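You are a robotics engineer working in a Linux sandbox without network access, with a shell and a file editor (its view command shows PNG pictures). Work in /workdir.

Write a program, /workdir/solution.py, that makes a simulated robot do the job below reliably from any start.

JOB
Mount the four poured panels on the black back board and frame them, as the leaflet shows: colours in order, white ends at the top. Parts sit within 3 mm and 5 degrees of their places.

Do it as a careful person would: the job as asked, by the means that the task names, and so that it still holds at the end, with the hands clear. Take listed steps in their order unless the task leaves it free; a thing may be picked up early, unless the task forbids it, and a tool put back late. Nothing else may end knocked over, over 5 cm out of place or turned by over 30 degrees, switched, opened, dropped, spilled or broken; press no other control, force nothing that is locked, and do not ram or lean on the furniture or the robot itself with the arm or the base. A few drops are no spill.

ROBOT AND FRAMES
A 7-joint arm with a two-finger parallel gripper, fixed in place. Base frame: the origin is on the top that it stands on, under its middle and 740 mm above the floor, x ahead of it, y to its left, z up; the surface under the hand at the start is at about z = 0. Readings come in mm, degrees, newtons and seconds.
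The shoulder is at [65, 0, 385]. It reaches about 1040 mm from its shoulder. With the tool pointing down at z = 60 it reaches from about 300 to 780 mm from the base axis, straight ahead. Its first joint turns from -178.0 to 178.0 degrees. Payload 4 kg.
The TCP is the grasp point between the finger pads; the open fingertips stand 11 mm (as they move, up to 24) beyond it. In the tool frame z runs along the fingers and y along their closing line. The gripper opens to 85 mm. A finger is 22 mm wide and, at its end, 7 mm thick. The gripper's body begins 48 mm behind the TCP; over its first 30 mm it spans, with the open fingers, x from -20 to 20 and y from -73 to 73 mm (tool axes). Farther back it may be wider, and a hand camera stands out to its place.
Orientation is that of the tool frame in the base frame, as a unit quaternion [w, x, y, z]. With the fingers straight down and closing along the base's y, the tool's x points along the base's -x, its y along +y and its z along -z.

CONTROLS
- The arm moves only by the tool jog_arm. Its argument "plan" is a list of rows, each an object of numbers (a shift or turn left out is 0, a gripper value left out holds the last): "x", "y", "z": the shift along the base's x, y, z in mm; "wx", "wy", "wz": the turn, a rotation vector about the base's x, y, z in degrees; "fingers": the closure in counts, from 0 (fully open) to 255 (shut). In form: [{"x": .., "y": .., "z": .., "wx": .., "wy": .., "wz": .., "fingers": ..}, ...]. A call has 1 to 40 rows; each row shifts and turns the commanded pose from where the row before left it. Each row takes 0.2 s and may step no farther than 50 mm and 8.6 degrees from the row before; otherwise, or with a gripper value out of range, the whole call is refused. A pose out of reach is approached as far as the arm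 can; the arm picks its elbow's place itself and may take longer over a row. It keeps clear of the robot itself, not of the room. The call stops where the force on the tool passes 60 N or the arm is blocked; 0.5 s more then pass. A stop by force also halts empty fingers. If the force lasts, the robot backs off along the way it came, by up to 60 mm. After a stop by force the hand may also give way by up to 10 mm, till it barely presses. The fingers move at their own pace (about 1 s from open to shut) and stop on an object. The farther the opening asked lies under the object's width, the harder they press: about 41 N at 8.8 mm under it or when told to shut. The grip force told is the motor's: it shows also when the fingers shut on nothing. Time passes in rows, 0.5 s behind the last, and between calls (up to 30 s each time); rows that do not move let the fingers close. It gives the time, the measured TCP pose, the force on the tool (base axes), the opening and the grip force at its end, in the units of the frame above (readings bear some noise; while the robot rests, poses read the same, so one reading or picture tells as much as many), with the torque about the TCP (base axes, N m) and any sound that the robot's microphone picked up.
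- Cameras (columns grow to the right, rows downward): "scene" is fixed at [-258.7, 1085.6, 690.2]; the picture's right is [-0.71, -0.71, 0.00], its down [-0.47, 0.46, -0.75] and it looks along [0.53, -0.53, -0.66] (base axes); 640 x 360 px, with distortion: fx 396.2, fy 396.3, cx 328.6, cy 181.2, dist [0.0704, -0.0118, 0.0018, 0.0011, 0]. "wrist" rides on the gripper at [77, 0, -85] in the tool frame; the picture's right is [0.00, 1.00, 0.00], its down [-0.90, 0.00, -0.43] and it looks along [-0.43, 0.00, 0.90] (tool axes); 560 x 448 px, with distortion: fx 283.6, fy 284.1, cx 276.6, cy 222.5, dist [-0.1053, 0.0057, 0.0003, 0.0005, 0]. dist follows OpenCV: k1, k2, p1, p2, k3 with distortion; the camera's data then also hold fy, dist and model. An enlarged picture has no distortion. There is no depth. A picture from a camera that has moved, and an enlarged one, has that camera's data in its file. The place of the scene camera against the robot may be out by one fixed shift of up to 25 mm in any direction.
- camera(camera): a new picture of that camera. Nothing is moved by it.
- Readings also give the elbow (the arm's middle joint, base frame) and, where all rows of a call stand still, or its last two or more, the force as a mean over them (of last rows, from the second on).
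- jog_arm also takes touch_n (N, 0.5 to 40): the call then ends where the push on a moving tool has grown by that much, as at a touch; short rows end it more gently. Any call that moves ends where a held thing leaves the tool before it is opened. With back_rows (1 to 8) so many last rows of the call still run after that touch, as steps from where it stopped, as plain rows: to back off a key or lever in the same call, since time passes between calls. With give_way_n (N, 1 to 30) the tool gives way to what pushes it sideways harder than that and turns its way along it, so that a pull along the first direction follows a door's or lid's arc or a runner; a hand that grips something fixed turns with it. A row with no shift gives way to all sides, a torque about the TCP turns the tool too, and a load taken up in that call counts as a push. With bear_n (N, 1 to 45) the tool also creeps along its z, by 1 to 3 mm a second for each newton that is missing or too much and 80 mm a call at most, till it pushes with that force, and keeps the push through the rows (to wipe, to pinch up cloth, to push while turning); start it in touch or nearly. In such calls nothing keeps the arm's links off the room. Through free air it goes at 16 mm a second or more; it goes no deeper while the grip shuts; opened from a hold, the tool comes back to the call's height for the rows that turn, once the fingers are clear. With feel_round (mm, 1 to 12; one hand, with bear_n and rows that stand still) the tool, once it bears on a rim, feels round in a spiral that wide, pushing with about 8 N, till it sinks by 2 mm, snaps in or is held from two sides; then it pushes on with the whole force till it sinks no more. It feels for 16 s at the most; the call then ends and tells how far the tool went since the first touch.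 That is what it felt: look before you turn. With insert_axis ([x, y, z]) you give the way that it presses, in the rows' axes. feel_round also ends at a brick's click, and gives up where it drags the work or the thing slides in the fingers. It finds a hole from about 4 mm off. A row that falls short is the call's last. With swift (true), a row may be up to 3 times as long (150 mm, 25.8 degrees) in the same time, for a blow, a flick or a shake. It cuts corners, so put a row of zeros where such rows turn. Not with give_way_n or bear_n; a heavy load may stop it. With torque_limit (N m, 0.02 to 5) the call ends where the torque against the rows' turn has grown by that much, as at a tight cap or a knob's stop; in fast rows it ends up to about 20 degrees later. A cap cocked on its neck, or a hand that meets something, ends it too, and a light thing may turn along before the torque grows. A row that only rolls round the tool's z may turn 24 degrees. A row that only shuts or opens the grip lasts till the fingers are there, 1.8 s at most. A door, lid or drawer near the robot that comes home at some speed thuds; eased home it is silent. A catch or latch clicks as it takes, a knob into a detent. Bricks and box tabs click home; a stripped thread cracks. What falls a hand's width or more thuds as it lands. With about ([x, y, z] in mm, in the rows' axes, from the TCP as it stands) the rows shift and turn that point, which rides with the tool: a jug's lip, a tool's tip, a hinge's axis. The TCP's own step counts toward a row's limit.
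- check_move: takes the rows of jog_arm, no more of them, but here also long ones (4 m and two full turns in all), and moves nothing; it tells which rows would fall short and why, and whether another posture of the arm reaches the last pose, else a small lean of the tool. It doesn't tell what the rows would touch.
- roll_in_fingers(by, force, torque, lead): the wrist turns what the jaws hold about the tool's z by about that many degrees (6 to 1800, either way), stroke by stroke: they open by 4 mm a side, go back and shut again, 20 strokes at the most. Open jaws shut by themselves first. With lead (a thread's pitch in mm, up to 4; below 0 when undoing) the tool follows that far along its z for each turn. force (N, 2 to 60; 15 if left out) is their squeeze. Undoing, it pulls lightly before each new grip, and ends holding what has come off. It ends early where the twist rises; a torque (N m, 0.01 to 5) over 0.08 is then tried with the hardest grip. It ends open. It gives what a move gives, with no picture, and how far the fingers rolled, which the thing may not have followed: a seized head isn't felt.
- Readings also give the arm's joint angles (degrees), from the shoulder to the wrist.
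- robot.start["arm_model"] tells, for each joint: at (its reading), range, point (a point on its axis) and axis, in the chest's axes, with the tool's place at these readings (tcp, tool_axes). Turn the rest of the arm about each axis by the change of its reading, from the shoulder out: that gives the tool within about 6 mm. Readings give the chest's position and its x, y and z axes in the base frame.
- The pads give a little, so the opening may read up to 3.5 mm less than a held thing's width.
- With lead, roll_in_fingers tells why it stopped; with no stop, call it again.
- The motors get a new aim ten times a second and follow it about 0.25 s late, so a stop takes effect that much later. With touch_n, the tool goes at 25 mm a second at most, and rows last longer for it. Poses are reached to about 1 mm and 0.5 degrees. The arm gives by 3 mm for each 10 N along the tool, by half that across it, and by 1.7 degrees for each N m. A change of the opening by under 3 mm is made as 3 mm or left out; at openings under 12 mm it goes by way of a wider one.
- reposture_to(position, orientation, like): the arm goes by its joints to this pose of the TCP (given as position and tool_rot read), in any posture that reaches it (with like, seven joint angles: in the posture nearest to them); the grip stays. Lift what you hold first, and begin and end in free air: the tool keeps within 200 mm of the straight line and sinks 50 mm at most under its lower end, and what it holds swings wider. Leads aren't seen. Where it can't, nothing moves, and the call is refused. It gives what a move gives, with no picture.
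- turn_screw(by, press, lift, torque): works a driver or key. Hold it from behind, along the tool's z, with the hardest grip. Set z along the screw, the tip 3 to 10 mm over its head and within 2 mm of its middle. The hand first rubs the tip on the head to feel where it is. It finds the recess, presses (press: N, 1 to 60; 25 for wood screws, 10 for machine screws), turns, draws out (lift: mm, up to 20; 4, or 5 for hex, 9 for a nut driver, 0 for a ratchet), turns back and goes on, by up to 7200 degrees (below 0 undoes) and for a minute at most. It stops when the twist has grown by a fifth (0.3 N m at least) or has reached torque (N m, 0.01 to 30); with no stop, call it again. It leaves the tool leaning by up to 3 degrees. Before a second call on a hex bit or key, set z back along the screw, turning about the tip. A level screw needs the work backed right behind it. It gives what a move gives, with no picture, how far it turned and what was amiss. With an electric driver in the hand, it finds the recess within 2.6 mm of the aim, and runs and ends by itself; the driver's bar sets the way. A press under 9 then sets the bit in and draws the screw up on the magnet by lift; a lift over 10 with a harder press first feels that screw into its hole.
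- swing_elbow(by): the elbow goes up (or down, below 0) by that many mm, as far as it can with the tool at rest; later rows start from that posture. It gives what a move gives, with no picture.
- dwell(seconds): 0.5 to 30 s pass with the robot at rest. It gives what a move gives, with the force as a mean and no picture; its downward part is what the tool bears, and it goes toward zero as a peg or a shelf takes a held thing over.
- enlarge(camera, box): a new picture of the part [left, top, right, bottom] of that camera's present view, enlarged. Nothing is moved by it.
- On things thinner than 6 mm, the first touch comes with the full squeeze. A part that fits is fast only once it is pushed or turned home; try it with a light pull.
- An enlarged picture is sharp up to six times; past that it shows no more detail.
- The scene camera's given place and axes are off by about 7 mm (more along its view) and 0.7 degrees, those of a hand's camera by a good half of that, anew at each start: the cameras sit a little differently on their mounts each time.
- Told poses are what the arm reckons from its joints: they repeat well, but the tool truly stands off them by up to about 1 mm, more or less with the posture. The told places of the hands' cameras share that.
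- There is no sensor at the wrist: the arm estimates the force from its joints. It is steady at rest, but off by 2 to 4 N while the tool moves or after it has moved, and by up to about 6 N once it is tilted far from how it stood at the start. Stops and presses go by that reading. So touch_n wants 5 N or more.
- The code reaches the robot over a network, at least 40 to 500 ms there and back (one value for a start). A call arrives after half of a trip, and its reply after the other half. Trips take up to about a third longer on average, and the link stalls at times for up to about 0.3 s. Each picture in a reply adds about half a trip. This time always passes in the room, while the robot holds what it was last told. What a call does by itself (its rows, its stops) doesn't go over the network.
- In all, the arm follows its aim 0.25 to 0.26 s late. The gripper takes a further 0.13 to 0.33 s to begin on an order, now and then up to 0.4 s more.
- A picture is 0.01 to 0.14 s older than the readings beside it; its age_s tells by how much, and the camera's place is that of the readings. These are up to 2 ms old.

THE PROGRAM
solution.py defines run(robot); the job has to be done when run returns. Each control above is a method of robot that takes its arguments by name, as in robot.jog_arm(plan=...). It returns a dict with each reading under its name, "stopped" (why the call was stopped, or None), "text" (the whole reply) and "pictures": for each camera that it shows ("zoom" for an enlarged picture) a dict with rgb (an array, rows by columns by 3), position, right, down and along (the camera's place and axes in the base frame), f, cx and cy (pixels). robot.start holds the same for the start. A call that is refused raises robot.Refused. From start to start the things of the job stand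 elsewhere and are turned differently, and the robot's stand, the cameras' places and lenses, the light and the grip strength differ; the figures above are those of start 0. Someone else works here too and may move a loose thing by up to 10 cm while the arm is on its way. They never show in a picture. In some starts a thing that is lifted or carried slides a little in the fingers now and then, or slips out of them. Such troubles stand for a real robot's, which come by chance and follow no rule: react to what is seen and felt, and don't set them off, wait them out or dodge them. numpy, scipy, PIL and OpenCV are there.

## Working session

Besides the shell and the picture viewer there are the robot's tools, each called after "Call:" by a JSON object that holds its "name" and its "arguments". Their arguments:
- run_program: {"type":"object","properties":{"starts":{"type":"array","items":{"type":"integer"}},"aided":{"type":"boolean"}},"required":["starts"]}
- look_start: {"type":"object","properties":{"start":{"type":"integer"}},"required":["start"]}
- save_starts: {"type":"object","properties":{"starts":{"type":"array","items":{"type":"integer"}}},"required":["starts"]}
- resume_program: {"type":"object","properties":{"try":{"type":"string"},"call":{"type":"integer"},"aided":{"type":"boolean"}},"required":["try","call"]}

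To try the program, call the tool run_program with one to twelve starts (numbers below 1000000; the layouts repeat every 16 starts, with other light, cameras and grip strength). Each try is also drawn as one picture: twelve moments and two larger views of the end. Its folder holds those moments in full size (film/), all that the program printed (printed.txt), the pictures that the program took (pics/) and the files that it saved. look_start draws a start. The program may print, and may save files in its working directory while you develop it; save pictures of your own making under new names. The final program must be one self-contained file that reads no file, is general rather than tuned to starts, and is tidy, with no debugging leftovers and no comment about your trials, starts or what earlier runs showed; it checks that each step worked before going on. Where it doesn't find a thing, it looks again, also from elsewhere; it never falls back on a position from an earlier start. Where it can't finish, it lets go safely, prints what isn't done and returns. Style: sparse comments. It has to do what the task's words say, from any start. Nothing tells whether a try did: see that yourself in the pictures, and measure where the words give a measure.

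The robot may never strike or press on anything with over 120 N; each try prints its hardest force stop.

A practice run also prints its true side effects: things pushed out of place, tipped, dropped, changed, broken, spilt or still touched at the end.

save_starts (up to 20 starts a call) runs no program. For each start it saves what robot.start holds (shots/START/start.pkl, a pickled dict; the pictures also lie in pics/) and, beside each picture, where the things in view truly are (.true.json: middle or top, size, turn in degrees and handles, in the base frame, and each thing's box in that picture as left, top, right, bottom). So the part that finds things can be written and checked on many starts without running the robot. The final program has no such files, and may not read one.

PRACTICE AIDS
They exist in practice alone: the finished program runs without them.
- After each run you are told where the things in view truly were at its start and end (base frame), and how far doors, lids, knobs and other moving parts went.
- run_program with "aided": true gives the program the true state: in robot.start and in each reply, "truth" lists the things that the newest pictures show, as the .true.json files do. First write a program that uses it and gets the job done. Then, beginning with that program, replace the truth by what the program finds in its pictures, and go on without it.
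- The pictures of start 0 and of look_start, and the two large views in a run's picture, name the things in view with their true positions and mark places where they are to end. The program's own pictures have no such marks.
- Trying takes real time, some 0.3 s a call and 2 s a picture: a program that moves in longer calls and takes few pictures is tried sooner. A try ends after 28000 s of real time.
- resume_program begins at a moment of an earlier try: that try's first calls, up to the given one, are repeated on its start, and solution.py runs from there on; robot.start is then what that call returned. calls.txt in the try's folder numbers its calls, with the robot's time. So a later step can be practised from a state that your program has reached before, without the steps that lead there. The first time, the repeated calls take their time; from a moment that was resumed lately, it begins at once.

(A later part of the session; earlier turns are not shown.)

View /workdir/m_scene.png

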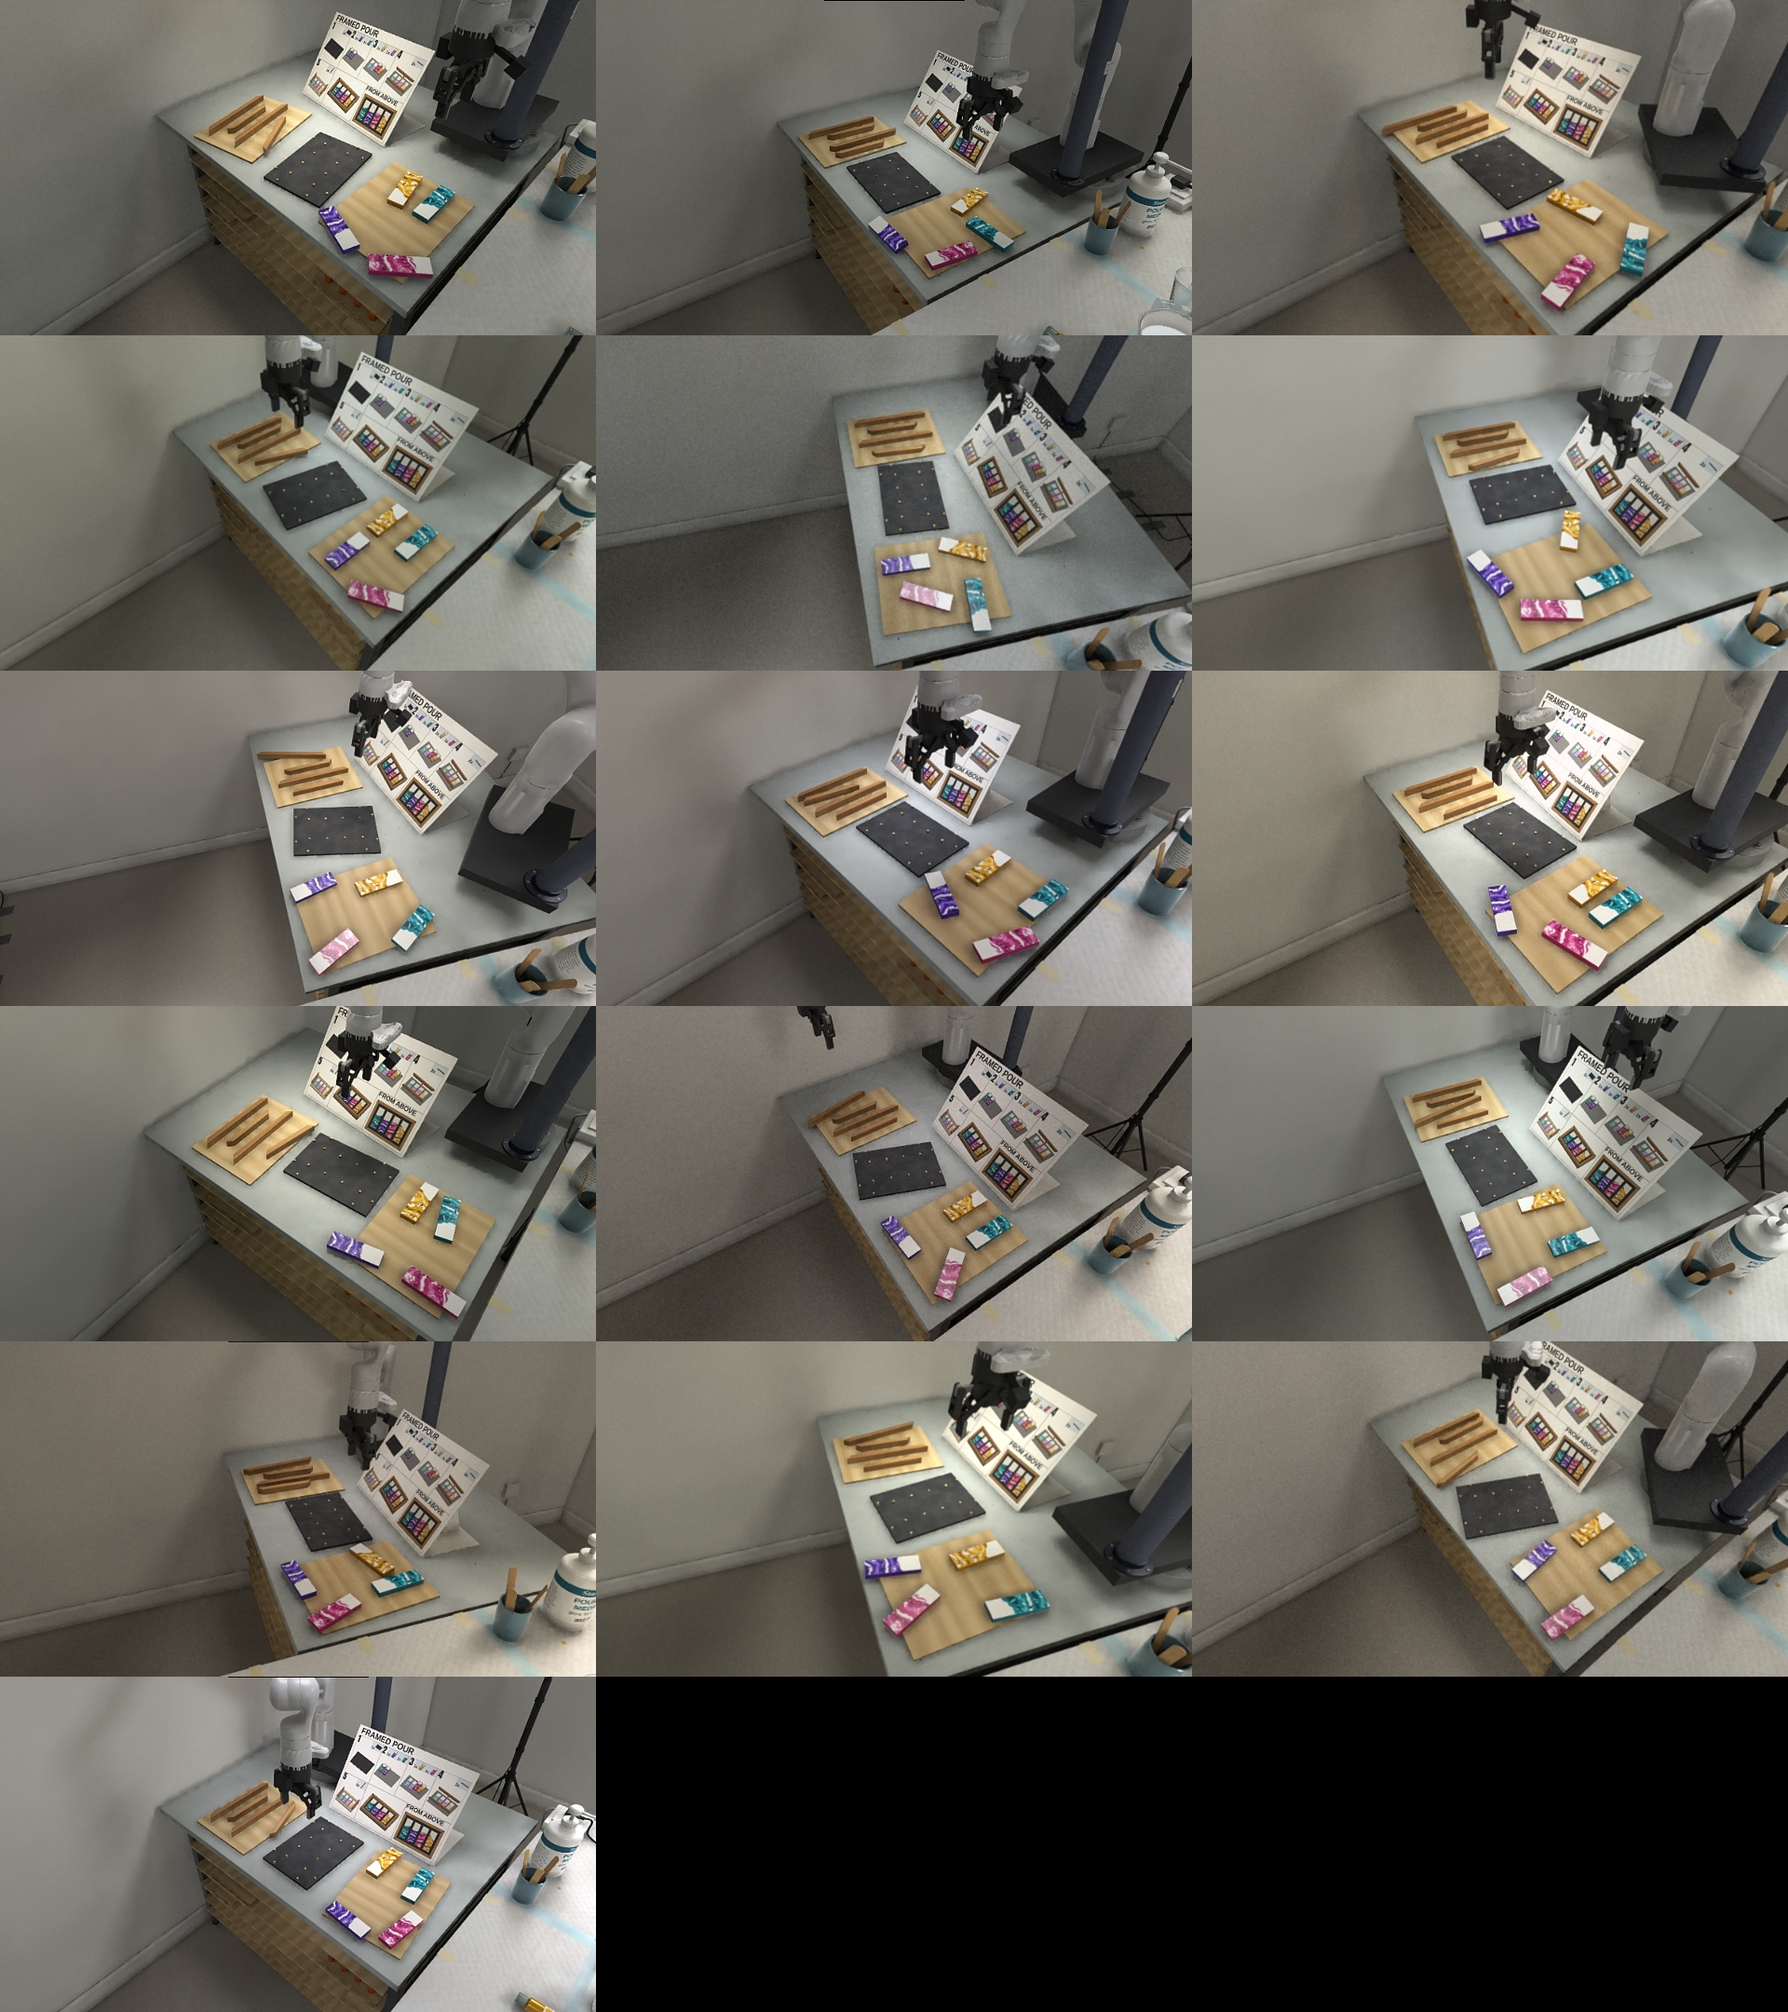

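View /workdir/m_wrist.png

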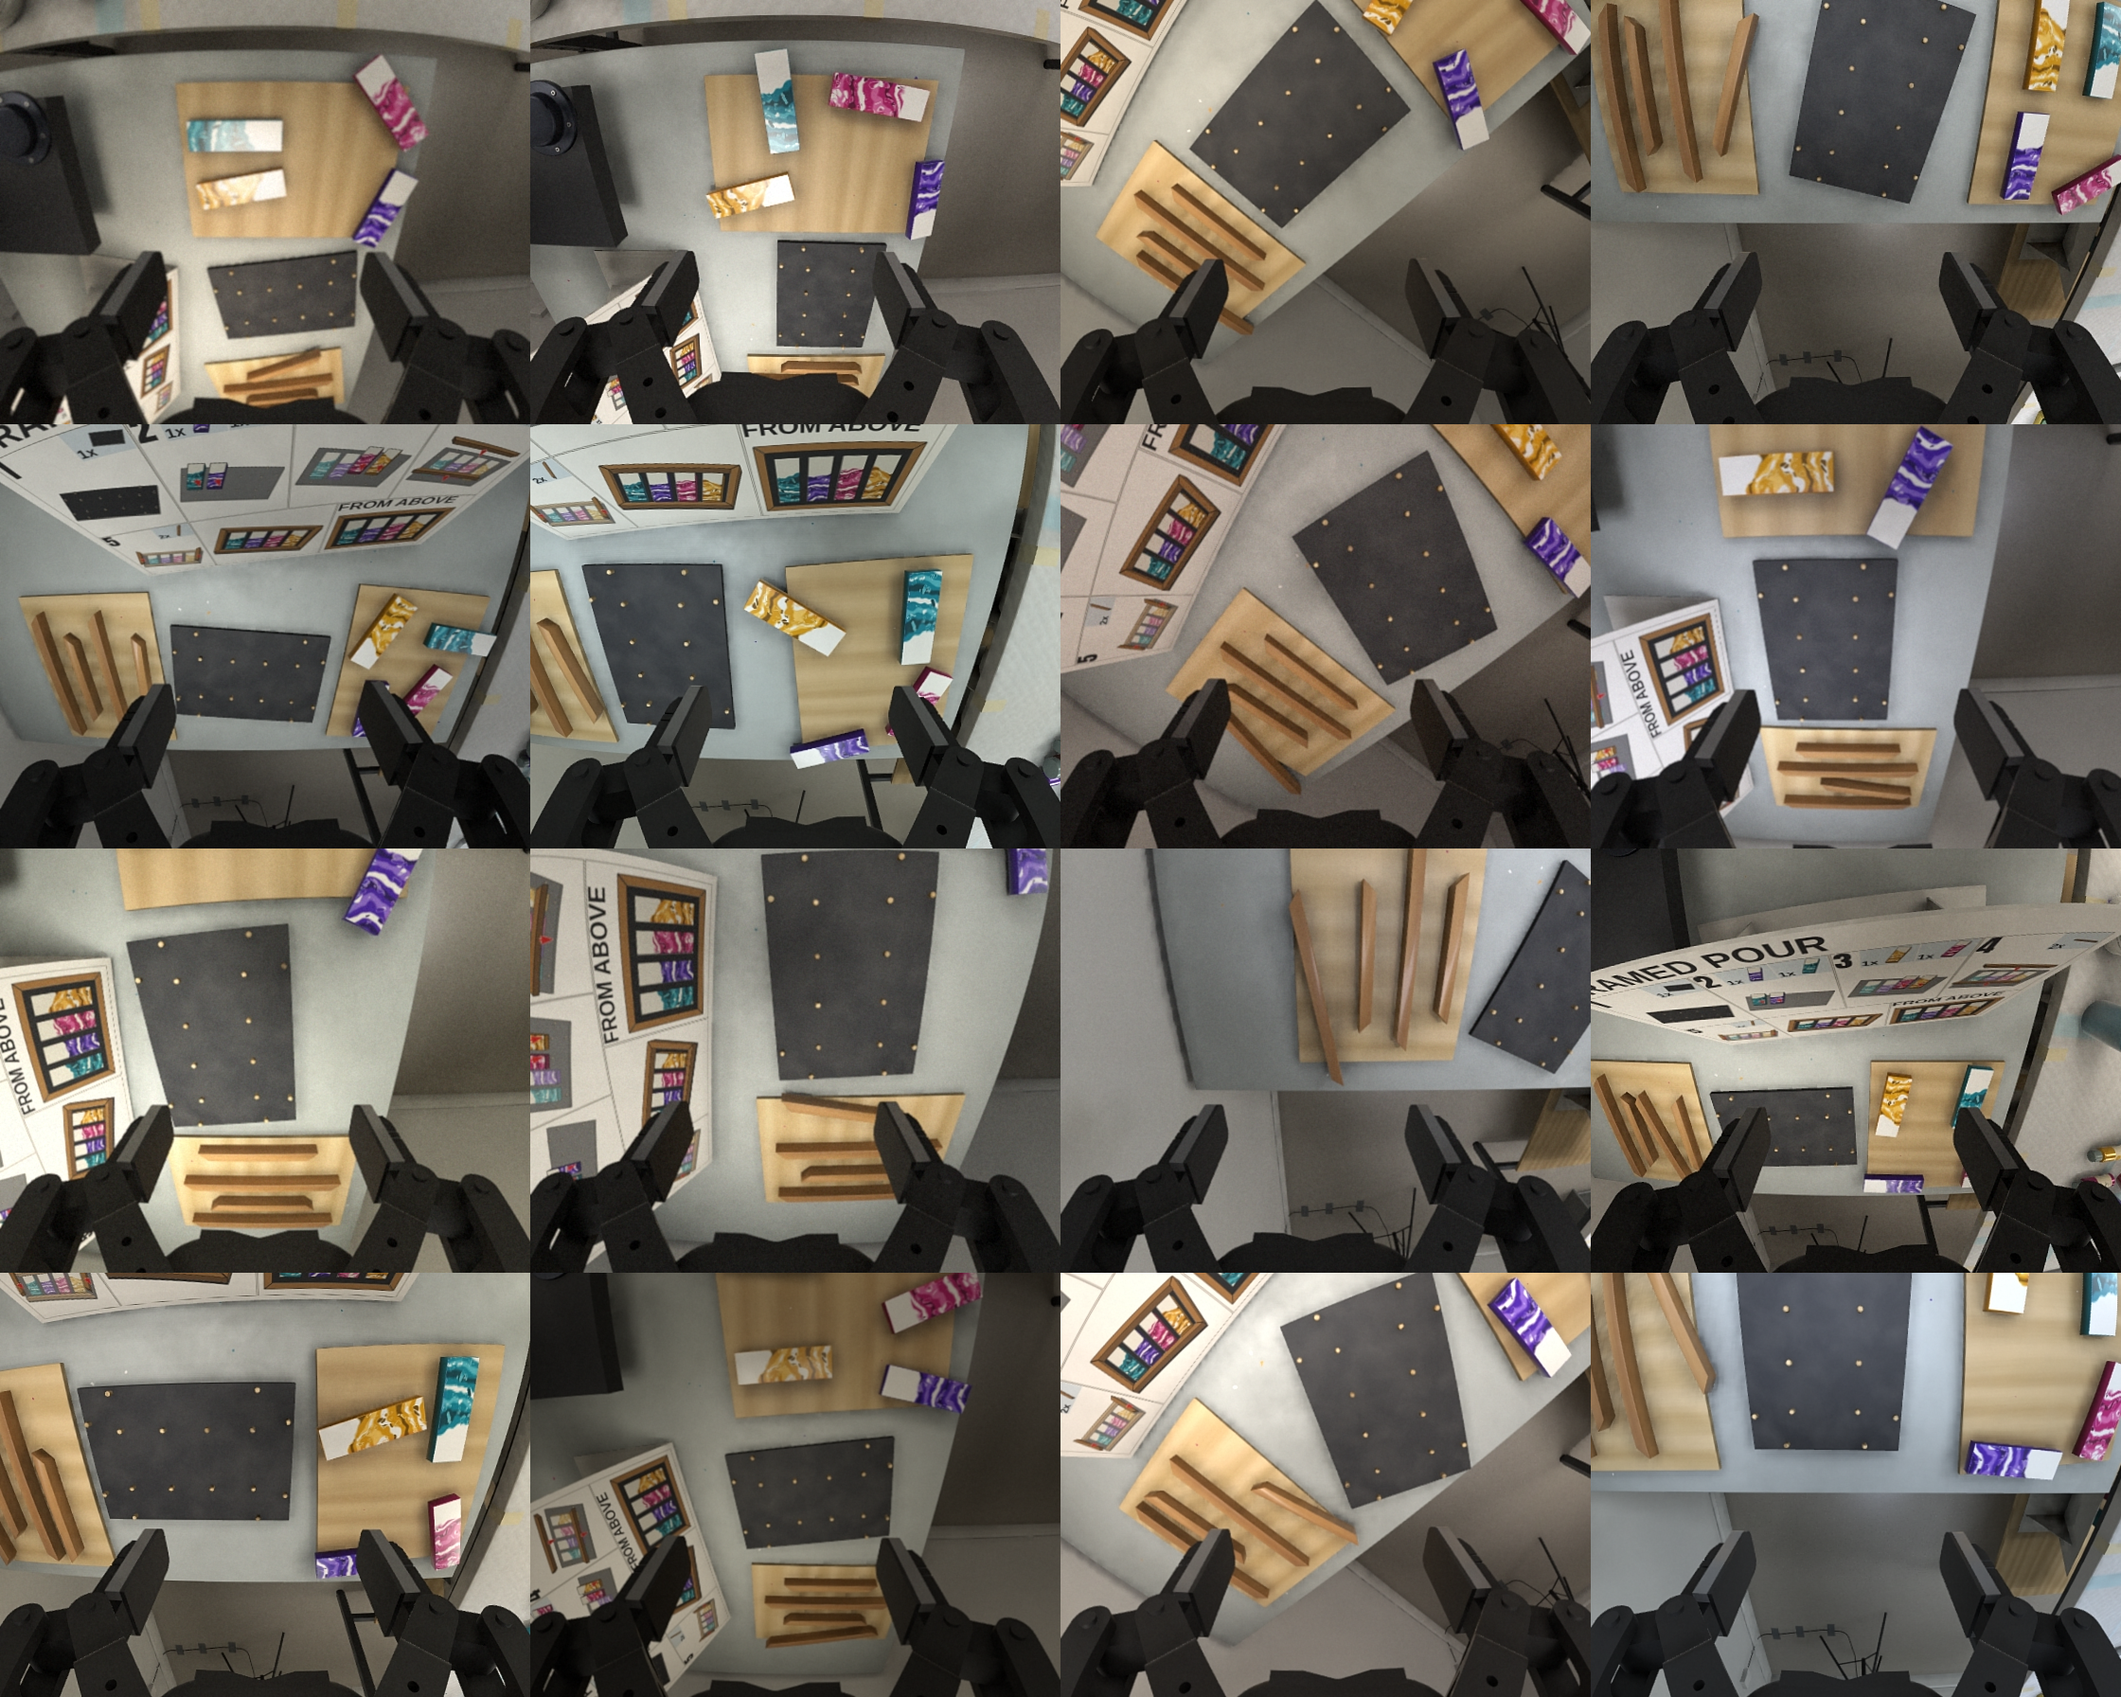

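```bash
cd /workdir; cat > solution.py <<'E'
import numpy as np, cv2
def sv(n,r,k='zoom'):
    p=r['pictures'][k]; print(n,{a:(b if a!='rgb' else b.shape) for a,b in p.items()})
def run(robot):
    print(robot.start['text'])
    r=robot.enlarge(camera='scene',box=[340,10,520,180]); sv('a',r)
    print(r['text'], r.keys())
    r=robot.enlarge(camera='scene',box=[350,15,440,95]); sv('a',r)
    r=robot.enlarge(camera='scene',box=[420,30,520,120]); sv('a',r)
    r=robot.enlarge(camera='scene',box=[340,80,490,175]); sv('a',r)
    r=robot.enlarge(camera='wrist',box=[200,0,420,220]); sv('a',r)
    r=robot.enlarge(camera='wrist',box=[220,130,300,210]); sv('a',r)
    r=robot.enlarge(camera='wrist',box=[0,0,200,220]); sv('a',r)
    r=robot.enlarge(camera='wrist',box=[0,0,560,448]); sv('a',r)
    r=robot.jog_arm(plan=[{'z':-20}]*4); print(r['text'], r.keys(), r['pictures'].keys())
    r=robot.camera(camera='wrist'); print(r['text'], r.keys(), r['pictures'].keys())
    r=robot.check_move(plan=[{'x':500},{'wz':170}]); print(r)
    print(dir(robot))
E
```

```text
(no output)
```

Call:
{"name": "run_program", "arguments": {"starts": [3], "aided": true}}

```text
start 3: the program ran to its end; ended at 5 s after 11 calls; force stops 0; side effects: none; picture: runs/003_start3/film.png
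truly, at the start (base frame, mm): black back board middle [405.0, 350.0, 10.0], turned 166.0 degrees; long oak rail middle [398.0, -15.0, 20.0], turned 177.0 degrees; long oak rail middle [383.0, 86.0, 20.0], turned 178.0 degrees; short oak rail middle [381.0, 32.0, 20.0], turned -2.0 degrees; short oak rail middle [389.0, 162.0, 20.0], turned 159.0 degrees; teal poured panel middle [320.0, 675.0, 17.0], turned -90.0 degrees; purple poured panel middle [480.0, 575.0, 17.0], turned 90.0 degrees; pink poured panel middle [520.0, 711.0, 17.0], turned 32.0 degrees; gold poured panel middle [320.0, 575.0, 17.0], turned 90.0 degrees; rail board middle [382.0, 59.0, 5.0], turned 88.0 degrees; picture leaflet middle [95.0, 371.0, 133.0], turned 90.0 degrees; panel board middle [400.0, 625.0, 5.0], turned 90.0 degrees
truly, at the end (base frame, mm): black back board middle [405.0, 350.0, 10.0], turned 166.0 degrees; long oak rail middle [398.0, -15.0, 20.0], turned 177.0 degrees; long oak rail middle [383.0, 86.0, 20.0], turned 178.0 degrees; short oak rail middle [381.0, 32.0, 20.0], turned -2.0 degrees; short oak rail middle [389.0, 162.0, 20.0], turned 159.0 degrees; teal poured panel middle [320.0, 675.0, 17.0], turned -90.0 degrees; purple poured panel middle [480.0, 575.0, 17.0], turned 90.0 degrees; pink poured panel middle [520.0, 711.0, 17.0], turned 32.0 degrees; gold poured panel middle [320.0, 575.0, 17.0], turned 90.0 degrees; rail board middle [382.0, 59.0, 5.0], turned 88.0 degrees; panel board middle [400.0, 625.0, 5.0], turned 90.0 degrees; picture leaflet middle [95.0, 371.0, 133.0], turned 90.0 degrees
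all short: row 1, 2 (row 1: joint 4 at its end (1 is at the shoulder); short by 261.0 mm and 0.0 degrees; no clear posture reaches the last pose from here)', 'would fall short': 'row 1, 2 (row 1: joint 4 at its end (1 is at the shoulder); short by 261.0 mm and 0.0 degrees; no clear posture reaches the last pose from here)', 'truth': [{'name': 'black back board', 'centre': [405.0, 350.0, 10.0], 'size': [270.0, 190.0, 20.0], 'yaw': 166.0, 'tilt': 0, 'foot_top_z': [0.0, 20.0]}, {'name': 'long oak rail', 'centre': [398.0, -15.0, 20.0], 'size': [268.0, 16.0, 22.0], 'yaw': 177.0, 'tilt': 0, 'foot_top_z': [9.0, 31.0]}, {'name': 'long oak rail', 'centre': [383.0, 86.0, 20.0], 'size': [268.0, 16.0, 22.0], 'yaw': 178.0, 'tilt': 0, 'foot_top_z': [9.0, 31.0]}, {'name': 'short oak rail', 'centre': [381.0, 32.0, 20.0], 'size': [188.0, 16.0, 22.0], 'yaw': -2.0, 'tilt': 0, 'foot_top_z': [9.0, 31.0]}, {'name': 'short oak rail', 'centre': [389.0, 162.0, 20.0], 'size': [188.0, 16.0, 22.0], 'yaw': 159.0, 'tilt': 0, 'foot_top_z': [9.0, 31.0]}, {'name': 'teal poured panel', 'centre': [320.0, 675.0, 17.0], 'size': [42.0, 130.0, 16.0], 'yaw': -90.0, 'tilt': 0, 'foot_top_z': [9.0, 25.0]}, {'name': 'purple poured panel', 'centre': [480.0, 575.0, 17.0], 'size': [42.0, 130.0, 16.0], 'yaw': 90.0, 'tilt': 0, 'foot_top_z': [9.0, 25.0]}, {'name': 'pink poured panel', 'centre': [520.0, 711.0, 17.0], 'size': [42.0, 130.0, 16.0], 'yaw': 32.0, 'tilt': 0, 'foot_top_z': [9.0, 25.0]}, {'name': 'gold poured panel', 'centre': [320.0, 575.0, 17.0], 'size': [42.0, 130.0, 16.0], 'yaw': 90.0, 'tilt': 0, 'foot_top_z': [9.0, 25.0]}, {'name': 'rail board', 'centre': [382.0, 59.0, 5.0], 'size': [240.0, 320.0, 9.0], 'yaw': 88.0, 'tilt': 0, 'foot_top_z': [0.0, 9.0]}, {'name': 'panel board', 'centre': [400.0, 625.0, 5.0],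 'size': [240.0, 320.0, 9.0], 'yaw': 90.0, 'tilt': 0, 'foot_top_z': [0.0, 9.0]}, {'name': 'picture leaflet', 'centre': [95.0, 371.0, 133.0], 'size': [420.0, 193.0, 265.0], 'yaw': 90.0, 'tilt': 0, 'foot_top_z': [0.0, 265.0]}], 'pictures': {}}
['Refused', '__class__', '__delattr__', '__dict__', '__dir__', '__doc__', '__eq__', '__firstlineno__', '__format__', '__ge__', '__getattr__', '__getattribute__', '__getstate__', '__gt__', '__hash__', '__init__', '__init_subclass__', '__le__', '__lt__', '__module__', '__ne__', '__new__', '__reduce__', '__reduce_ex__', '__repr__', '__setattr__', '__sizeof__', '__static_attributes__', '__str__', '__subclasshook__', '__weakref__', '_answer', '_n', 'start']
```

```bash
cd /workdir; ls runs/003_start3 runs/003_start3/pics; cut -c1-420 runs/003_start3/printed.txt | head -70; cat runs/003_start3/calls.txt | cut -c1-200
```

```text
runs/003_start3:
calls.txt
film
film.png
pics
printed.txt
solution.py

runs/003_start3/pics:
000_scene.json
000_scene.png
000_wrist.json
000_wrist.png
001_zoom.json
001_zoom.png
002_zoom.json
002_zoom.png
003_zoom.json
003_zoom.png
004_zoom.json
004_zoom.png
005_zoom.json
005_zoom.png
006_zoom.json
006_zoom.png
007_zoom.json
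007_zoom.png
008_zoom.json
008_zoom.png
010_wrist.json
010_wrist.png
clock: 0.0
position: [467.7, 317.1, 302.9]
tool_rot: [-0.003, 0.004, 1.0, 0.001]
force: [0.0, 0.0, 0.0]
ft_torque: [0.0, 0.0, 0.0]
width: 85.3
grasp_force: 0.0
joint angles: [31.3, 33.6, -10.5, 80.2, 6.0, 66.9, 137.1]
elbow: [260.9, 116.1, 736.2]
chest position: [0.1, -0.0, 384.9]
chest axes: [[1.0, 0.0, 0.0], [0.0, 1.0, 0.0], [0.0, 0.0, 1.0]]
a {'position': array([873.5, 876.6, 796.4]), 'right': array([-0.769 ,  0.6393,  0.    ]), 'down': array([ 0.4859,  0.5844, -0.6499]), 'along': array([-0.4155, -0.4997, -0.76  ]), 'f': 784.8, 'cx': 107.6, 'cy': 360.9, 'age_s': 0.092, 'rgb': (358, 640, 3)}
2.13 times; it has an f, cx and cy of its own dict_keys(['stopped', 'text', '2.13 times; it has an f, cx and cy of its own', 'truth', 'pictures'])
a {'position': array([873.5, 876.6, 796.4]), 'right': array([-0.769 ,  0.6393,  0.    ]), 'down': array([ 0.4859,  0.5844, -0.6499]), 'along': array([-0.4155, -0.4997, -0.76  ]), 'f': 1671.7, 'cx': 21.4, 'cy': 746.9, 'age_s': 0.097, 'rgb': (358, 640, 3)}
a {'position': array([873.5, 876.6, 796.4]), 'right': array([-0.769 ,  0.6393,  0.    ]), 'down': array([ 0.4859,  0.5844, -0.6499]), 'along': array([-0.4155, -0.4997, -0.76  ]), 'f': 1480.6, 'cx': -238.8, 'cy': 600.5, 'age_s': 0.093, 'rgb': (358, 640, 3)}
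a {'position': array([873.5, 876.6, 796.4]), 'right': array([-0.769 ,  0.6393,  0.    ]), 'down': array([ 0.4859,  0.5844, -0.6499]), 'along': array([-0.4155, -0.4997, -0.76  ]), 'f': 1392.8, 'cx': -2.8, 'cy': 381.7, 'age_s': 0.099, 'rgb': (358, 640, 3)}
a {'position': array([391.7, 317.1, 387.8]), 'right': array([0.0089, 1.    , 0.002 ]), 'down': array([ 0.9056, -0.009 ,  0.424 ]), 'along': array([ 0.424 , -0.002 , -0.9056]), 'f': 512.3, 'cx': 210.4, 'cy': 450.0, 'age_s': 0.044, 'rgb': (445, 560, 3)}
a {'position': array([391.7, 317.2, 387.8]), 'right': array([0.0089, 1.    , 0.002 ]), 'down': array([ 0.9056, -0.009 ,  0.424 ]), 'along': array([ 0.424 , -0.002 , -0.9056]), 'f': 1553.4, 'cx': 372.6, 'cy': 513.8, 'age_s': 0.04, 'rgb': (445, 560, 3)}
a {'position': array([391.7, 317.2, 387.9]), 'right': array([0.0089, 1.    , 0.002 ]), 'down': array([ 0.9056, -0.009 ,  0.424 ]), 'along': array([ 0.424 , -0.002 , -0.9056]), 'f': 428.3, 'cx': 588.1, 'cy': 449.2, 'age_s': 0.029, 'rgb': (445, 560, 3)}
a {'position': array([391.7, 317.2, 387.9]), 'right': array([0.0089, 1.    , 0.002 ]), 'down': array([ 0.9056, -0.009 ,  0.424 ]), 'along': array([ 0.424 , -0.002 , -0.9056]), 'f': 209.0, 'cx': 275.8, 'cy': 221.2, 'age_s': 0.025, 'rgb': (445, 560, 3)}
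clock: 4.2
position: [467.1, 316.7, 222.1]
tool_rot: [-0.003, 0.004, 1.0, 0.0]
force: [0.6, -1.0, -0.9]
ft_torque: [0.12, 0.12, 0.2]
width: 85.3
grasp_force: 0.0
joint angles: [31.2, 39.1, -10.6, 86.8, 7.8, 55.1, 135.6]
elbow: [288.9, 132.1, 712.0]
joints allow a turn about the tool's z of: [360.0, -80.0]
chest position: [0.1, -0.0, 384.9]
chest axes: [[1.0, 0.0, 0.0], [0.0, 1.0, 0.0], [0.0, 0.0, 1.0]] dict_keys(['stopped', 'text', 'clock', 'position', 'tool_rot', 'force', 'ft_torque', 'width', 'grasp_force', 'joint angles', 'elbow', "joints allow a turn about the tool's z of", 'chest position', 'chest axes', 'truth', 'pictures']) dict_keys([])
taken dict_keys(['stopped', 'text', 'taken', 'truth', 'pictures']) dict_keys(['wrist'])
{'stopped': None, 'text': 'would fall short: row 1, 2 (row 1: joint 4 at its end (1 is at the shoulder); short by 261.0 mm and 0.0 degrees; no clear posture reaches the last pose from here)', 'would fall short': 'row 1, 2 (row 1: joint 4 at its end (1 is at the shoulder); short by 261.0 mm and 0.0 degrees; no clear posture reaches the last pose from here)', 'truth': [{'name': 'black back board', 'centre': [405.0, 350
['Refused', '__class__', '__delattr__', '__dict__', '__dir__', '__doc__', '__eq__', '__firstlineno__', '__format__', '__ge__', '__getattr__', '__getattribute__', '__getstate__', '__gt__', '__hash__', '__init__', '__init_subclass__', '__le__', '__lt__', '__module__', '__ne__', '__new__', '__reduce__', '__reduce_ex__', '__repr__', '__setattr__', '__sizeof__', '__static_attributes__', '__str__', '__subclasshook__', '__w
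1 0.1 s enlarge
2 0.5 s enlarge
3 0.8 s enlarge
4 1.1 s enlarge
5 1.5 s enlarge
6 1.8 s enlarge
7 2.2 s enlarge
8 2.5 s enlarge
9 4.2 s jog_arm
10 4.4 s camera
11 4.8 s check_move
```

View /workdir/runs/003_start3/pics/001_zoom.png

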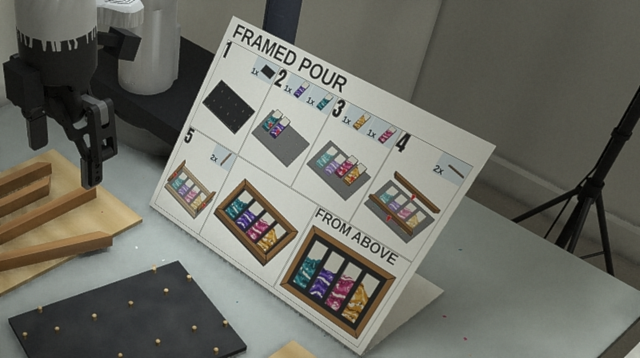

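```bash
cd /workdir; python3 -c "
import cv2,numpy as np
p='runs/003_start3/pics/'
a=[cv2.imread(p+f'00{i}_zoom.png') for i in range(1,9)]
cv2.imwrite('t1.png',np.vstack([np.hstack(a[1:3]),np.hstack([a[3],a[3]*0])]))
cv2.imwrite('t2.png',np.vstack([np.hstack(a[4:6]),np.hstack(a[6:8])]))
"
```

```text
(no output)
```

View /workdir/t1.png

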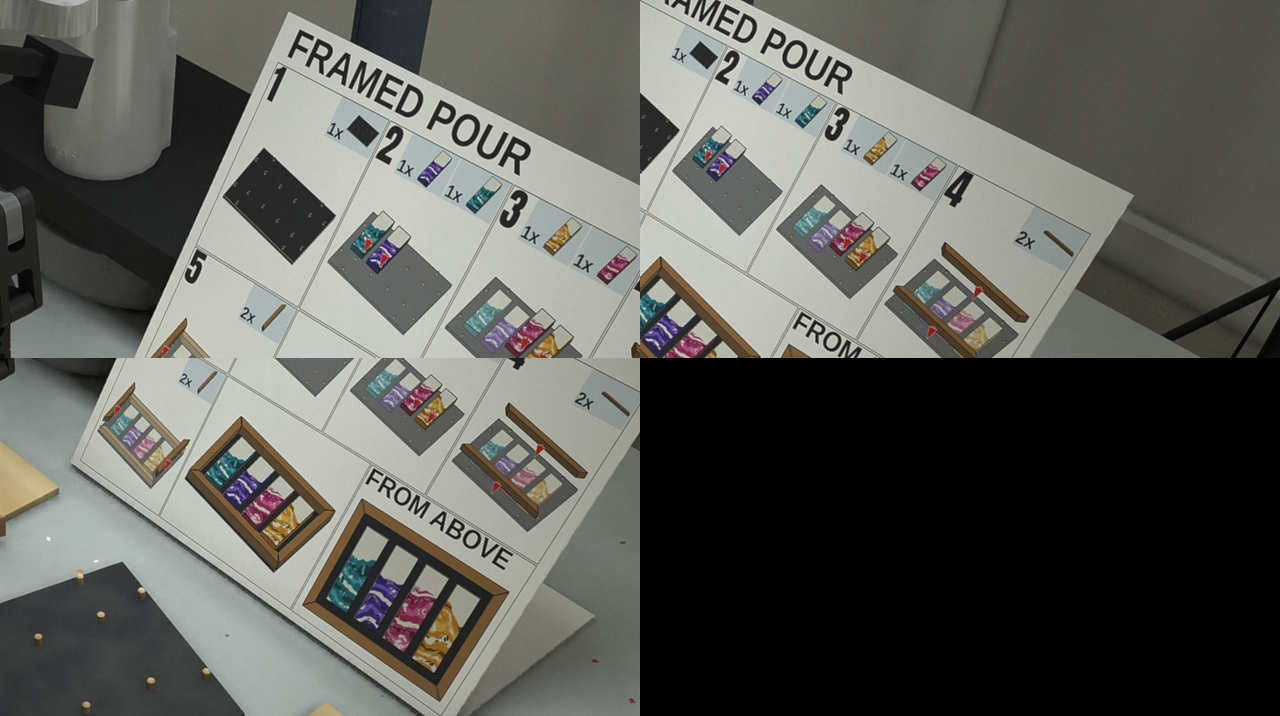

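View /workdir/t2.png

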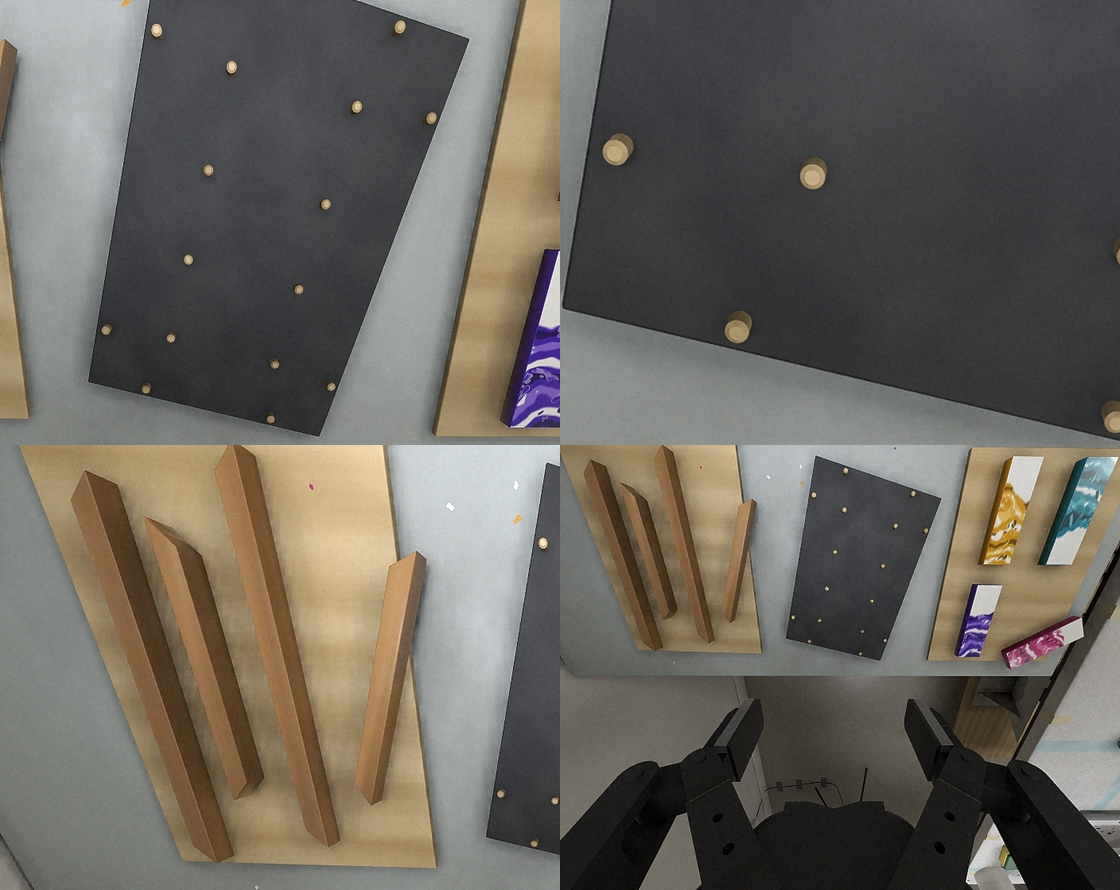

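```bash
cd /workdir
cat > lib0.py <<'E'
import numpy as np, cv2, pickle
from scipy.spatial.transform import Rotation as Rot
SH=np.array([60.,0,385])
def wrap(a): return (a+180)%360-180
def down(h,tilt=0):
    c,s=np.cos(np.radians(h)),np.sin(np.radians(h))
    R=np.array([[c,s,0],[s,-c,0],[0,0,-1.]])
    return R@Rot.from_euler('y',tilt,degrees=True).as_matrix()
class A:
    def __init__(s,robot):
        s.r=robot; s.upd(robot.start); s.log=[]
    def upd(s,r):
        s.last=r; s.p=np.array(r['position'],float); q=r['tool_rot']; s.R=Rot.from_quat([q[1],q[2],q[3],q[0]]).as_matrix(); return r
    def head(s): return np.degrees(np.arctan2(s.R[1,0],s.R[0,0]))
    def jog(s,rows,tag='',**k):
        for i in range(0,len(rows),40):
            r=s.upd(s.r.jog_arm(plan=rows[i:i+40],**k))
            if r['stopped']: break
        print(tag,r['clock'],r['position'],r['tool_rot'],'F',r['force'],'T',r['ft_torque'],'w',r['width'],r['grasp_force'],'j7',r['joint angles'][6],r['stopped'], {k:v for k,v in r.items() if k not in ('stopped','text','clock','position','tool_rot','force','ft_torque','width','grasp_force','joint angles','elbow',"joints allow a turn about the tool's z of",'chest position','chest axes','truth','pictures')})
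        return r
    def go(s,p,R,step=35,tag='go',**k):
        p=np.array(p,float)
        az=lambda p:np.degrees(np.arctan2(p[1],p[0]-60))
        h0=s.head(); h1=np.degrees(np.arctan2(R[1,0],R[0,0]))
        j7=s.last['joint angles'][6]
        rel0=j7+wrap(h0-az(s.p)-j7)
        dh=wrap(h1-az(p))-rel0+wrap(az(p)-az(s.p))
        Rz=lambda a:Rot.from_euler('z',a,degrees=True)
        rest=(Rot.from_matrix(s.R).inv()*Rz(-dh)*Rot.from_matrix(R)).as_rotvec()
        n=int(max(np.linalg.norm(p-s.p)/step,(abs(dh)+np.degrees(np.linalg.norm(rest)))/8))+1
        Rs=[Rz(dh*i/n)*Rot.from_matrix(s.R)*Rot.from_rotvec(rest*i/n) for i in range(n+1)]
        d=(p-s.p)/n; rows=[]
        for i in range(n):
            w=(Rs[i+1]*Rs[i].inv()).as_rotvec(degrees=True)
            rows.append(dict(x=d[0],y=d[1],z=d[2],wx=w[0],wy=w[1],wz=w[2]))
        return s.jog([{a:float(b) for a,b in r.items()} for r in rows],tag,**k)
    def grip(s,c): return s.jog([{'fingers':int(c)}],'grip%d'%c)
    def pic(s,box=None,cam='wrist',tag=''):
        r=s.r.camera(camera=cam) if box is None else s.r.enlarge(camera=cam,box=[int(b) for b in box])
        P=list(r['pictures'].values())[0]; P=dict(P,tcp=s.p.copy(),R=s.R.copy(),tag=tag,cam=cam,width=s.last['width'],truth=r.get('truth'))
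        s.log.append(P); return P
    def save(s): pickle.dump(s.log,open('log.pkl','wb'))
def proj(P,X):
    Rc=np.array([P['right'],P['down'],P['along']]); c=(np.atleast_2d(X)-P['position'])@Rc.T
    u=c[:,:2]/c[:,2:]
    if 'dist' in P:
        k1,k2,p1,p2,k3=P['dist']; r2=(u**2).sum(1,keepdims=True); x,y=u[:,:1],u[:,1:]
        u=u*(1+k1*r2+k2*r2**2)+np.hstack([2*p1*x*y+p2*(r2+2*x*x),p1*(r2+2*y*y)+2*p2*x*y])
    return u*[P['f'],P.get('fy',P['f'])]+[P['cx'],P['cy']]
def box(P,X,m=5):
    u=proj(P,X); h,w=P['rgb'].shape[:2]
    return [max(0,u[:,0].min()-m),max(0,u[:,1].min()-m),min(w,u[:,0].max()+m),min(h,u[:,1].max()+m)]
def thing(r,name): return [t for t in r['truth'] if name in t['name']]
E
cat > e1.py <<'E'
def run(robot):
    a=A(robot); b=thing(robot.start,'black')[0]; c=np.array(b['centre']); y=b['yaw']
    Rb=Rot.from_euler('z',y,degrees=True).as_matrix()
    cor=np.array([[sx*135,sy*95,0] for sx in(-1,1) for sy in(-1,1)])@Rb.T+c
    az=np.degrees(np.arctan2(c[1],c[0]-60))
    a.go([c[0]+40,c[1],280],a.R)
    for rel,z,t in [(120,220,0),(60,200,10),(0,160,25),(-60,200,0),(-120,220,10),(-45,130,0),(45,130,15),(0,280,15)]:
        R=down(az+rel,t); cam=R@[77,0,-85]; al=R@[-.43,0,.9]
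        look=R@[-.2,0,.98]
        cp=c-look*((z+85-10)/-look[2])
        a.go(cp-cam,R); a.jog([{}]*2)
        P=a.pic(); a.pic(box(P,cor),tag='board')
        if z<170:
            for q in cor: a.pic(box(P,np.array([q,c])),tag='quarter')
    a.save()
E
cat lib0.py e1.py > solution.py
```

```text
(no output)
```

Call:
{"name": "run_program", "arguments": {"starts": [4], "aided": true}}

```text
start 4: the program ran to its end; ended at 33 s after 45 calls; force stops 0; side effects: none; picture: runs/004_start4/film.png
truly, at the start (base frame, mm): black back board middle [503.0, 280.0, 10.0], turned -95.0 degrees; long oak rail middle [500.0, -76.0, 20.0], turned 180.0 degrees; long oak rail middle [500.0, 32.0, 20.0], turned 180.0 degrees; short oak rail middle [500.0, -22.0, 20.0], turned 0.0 degrees; short oak rail middle [502.0, 94.0, 20.0], turned -4.0 degrees; teal poured panel middle [424.0, 657.0, 17.0], turned -9.0 degrees; purple poured panel middle [574.0, 513.0, 17.0], turned 86.0 degrees; pink poured panel middle [543.0, 611.0, 17.0], turned 61.0 degrees; gold poured panel middle [409.0, 504.0, 17.0], turned -119.0 degrees; picture leaflet middle [195.0, 328.0, 133.0], turned 97.0 degrees
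truly, at the end (base frame, mm): black back board middle [503.0, 280.0, 10.0], turned -95.0 degrees; long oak rail middle [500.0, -76.0, 20.0], turned 180.0 degrees; long oak rail middle [500.0, 32.0, 20.0], turned 180.0 degrees; short oak rail middle [500.0, -22.0, 20.0], turned 0.0 degrees; short oak rail middle [502.0, 94.0, 20.0], turned -4.0 degrees; teal poured panel middle [424.0, 657.0, 17.0], turned -9.0 degrees; purple poured panel middle [574.0, 513.0, 17.0], turned 86.0 degrees; pink poured panel middle [543.0, 611.0, 17.0], turned 61.0 degrees; gold poured panel middle [409.0, 504.0, 17.0], turned -119.0 degrees; picture leaflet middle [195.0, 328.0, 133.0], turned 97.0 degrees; rail board middle [500.0, 5.0, 5.0], turned 90.0 degrees; panel board middle [498.0, 568.0, 5.0], turned 86.0 degrees
go 2.9 [541.9, 281.6, 280.7] [0.0, 0.0, 1.0, 0.0] F [1.3, 0.6, 0.9] T [0.13, -0.01, 0.01] w 85.2 0.0 j7 148.1 None {}
go 5.0 [518.7, 270.7, 219.1] [-0.002, 0.239, 0.971, 0.0] F [0.8, -0.4, 1.0] T [-0.01, 0.06, 0.16] w 85.2 0.0 j7 124.6 None {}
 5.9 [518.7, 270.7, 219.1] [-0.002, 0.239, 0.971, 0.0] F [0.8, -0.2, 1.1] T [-0.02, 0.08, 0.16] w 85.2 0.1 j7 124.6 None {'mean force': [0.81, -0.24, 1.06]}
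go 8.4 [505.5, 226.4, 188.1] [-0.061, 0.692, 0.717, 0.059] F [1.4, 0.6, 1.4] T [0.14, 0.08, 0.18] w 85.2 0.0 j7 90.0 None {}
 9.4 [505.4, 226.7, 188.2] [-0.061, 0.692, 0.717, 0.059] F [1.4, 0.7, 1.6] T [0.13, 0.09, 0.2] w 85.2 0.0 j7 90.1 None {'mean force': [1.4, 0.65, 1.48]}
go 12.2 [426.7, 231.8, 134.6] [-0.062, 0.937, 0.273, 0.207] F [1.6, -0.1, 1.4] T [0.13, 0.18, 0.29] w 85.2 0.0 j7 62.0 None {}
 13.1 [426.6, 232.0, 134.3] [-0.062, 0.937, 0.274, 0.207] F [1.5, -0.4, 1.5] T [0.18, 0.21, 0.37] w 85.2 0.1 j7 62.2 None {'mean force': [1.5, -0.27, 1.56]}
go 16.6 [484.8, 289.3, 200.2] [0.002, 0.971, -0.239, 0.0] F [0.7, -0.3, 0.1] T [0.02, 0.0, -0.03] w 85.2 0.0 j7 89.4 None {}
 17.5 [484.8, 289.0, 200.3] [0.002, 0.971, -0.239, 0.0] F [0.8, 0.9, 0.2] T [-0.1, -0.01, -0.03] w 85.2 0.1 j7 89.4 None {'mean force': [0.67, 0.85, 0.26]}
go 20.0 [501.2, 333.1, 207.6] [0.061, 0.719, -0.69, 0.063] F [0.6, -1.5, -0.3] T [0.22, -0.21, 0.19] w 85.2 0.1 j7 34.5 None {}
 21.0 [501.3, 333.1, 207.5] [0.062, 0.719, -0.69, 0.063] F [0.0, -0.8, -1.2] T [0.19, -0.31, 0.17] w 85.2 0.2 j7 34.5 None {'mean force': [0.09, -0.95, -1.12]}
go 23.9 [467.6, 288.5, 130.9] [0.0, 0.994, -0.111, -0.003] F [1.9, 0.4, 0.5] T [0.02, 0.24, -0.03] w 85.2 0.1 j7 96.5 None {}
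 24.8 [467.8, 288.4, 131.1] [0.0, 0.994, -0.113, -0.003] F [1.7, 0.7, 0.3] T [0.02, 0.23, 0.0] w 85.2 0.2 j7 96.5 None {'mean force': [1.59, 0.69, 0.31]}
go 29.0 [489.0, 216.8, 112.8] [-0.084, 0.773, 0.62, 0.102] F [-0.1, 0.6, 0.4] T [0.04, -0.02, 0.04] w 85.2 0.1 j7 175.4 None {}
 30.0 [489.0, 216.9, 113.0] [-0.083, 0.774, 0.62, 0.103] F [0.0, 0.6, 0.3] T [0.04, -0.01, 0.03] w 85.2 0.1 j7 175.3 None {'mean force': [-0.06, 0.59, 0.38]}
go 32.1 [439.9, 240.4, 263.3] [-0.036, 0.953, 0.274, 0.125] F [1.1, -0.4, 2.0] T [0.3, 0.06, -0.01] w 85.2 0.0 j7 121.2 None {}
 33.1 [440.3, 240.6, 263.1] [-0.035, 0.952, 0.276, 0.125] F [1.4, -1.3, 0.3] T [0.46, 0.07, -0.1] w 85.2 0.0 j7 121.4 None {'mean force': [1.26, -1.24, 0.32]}
```

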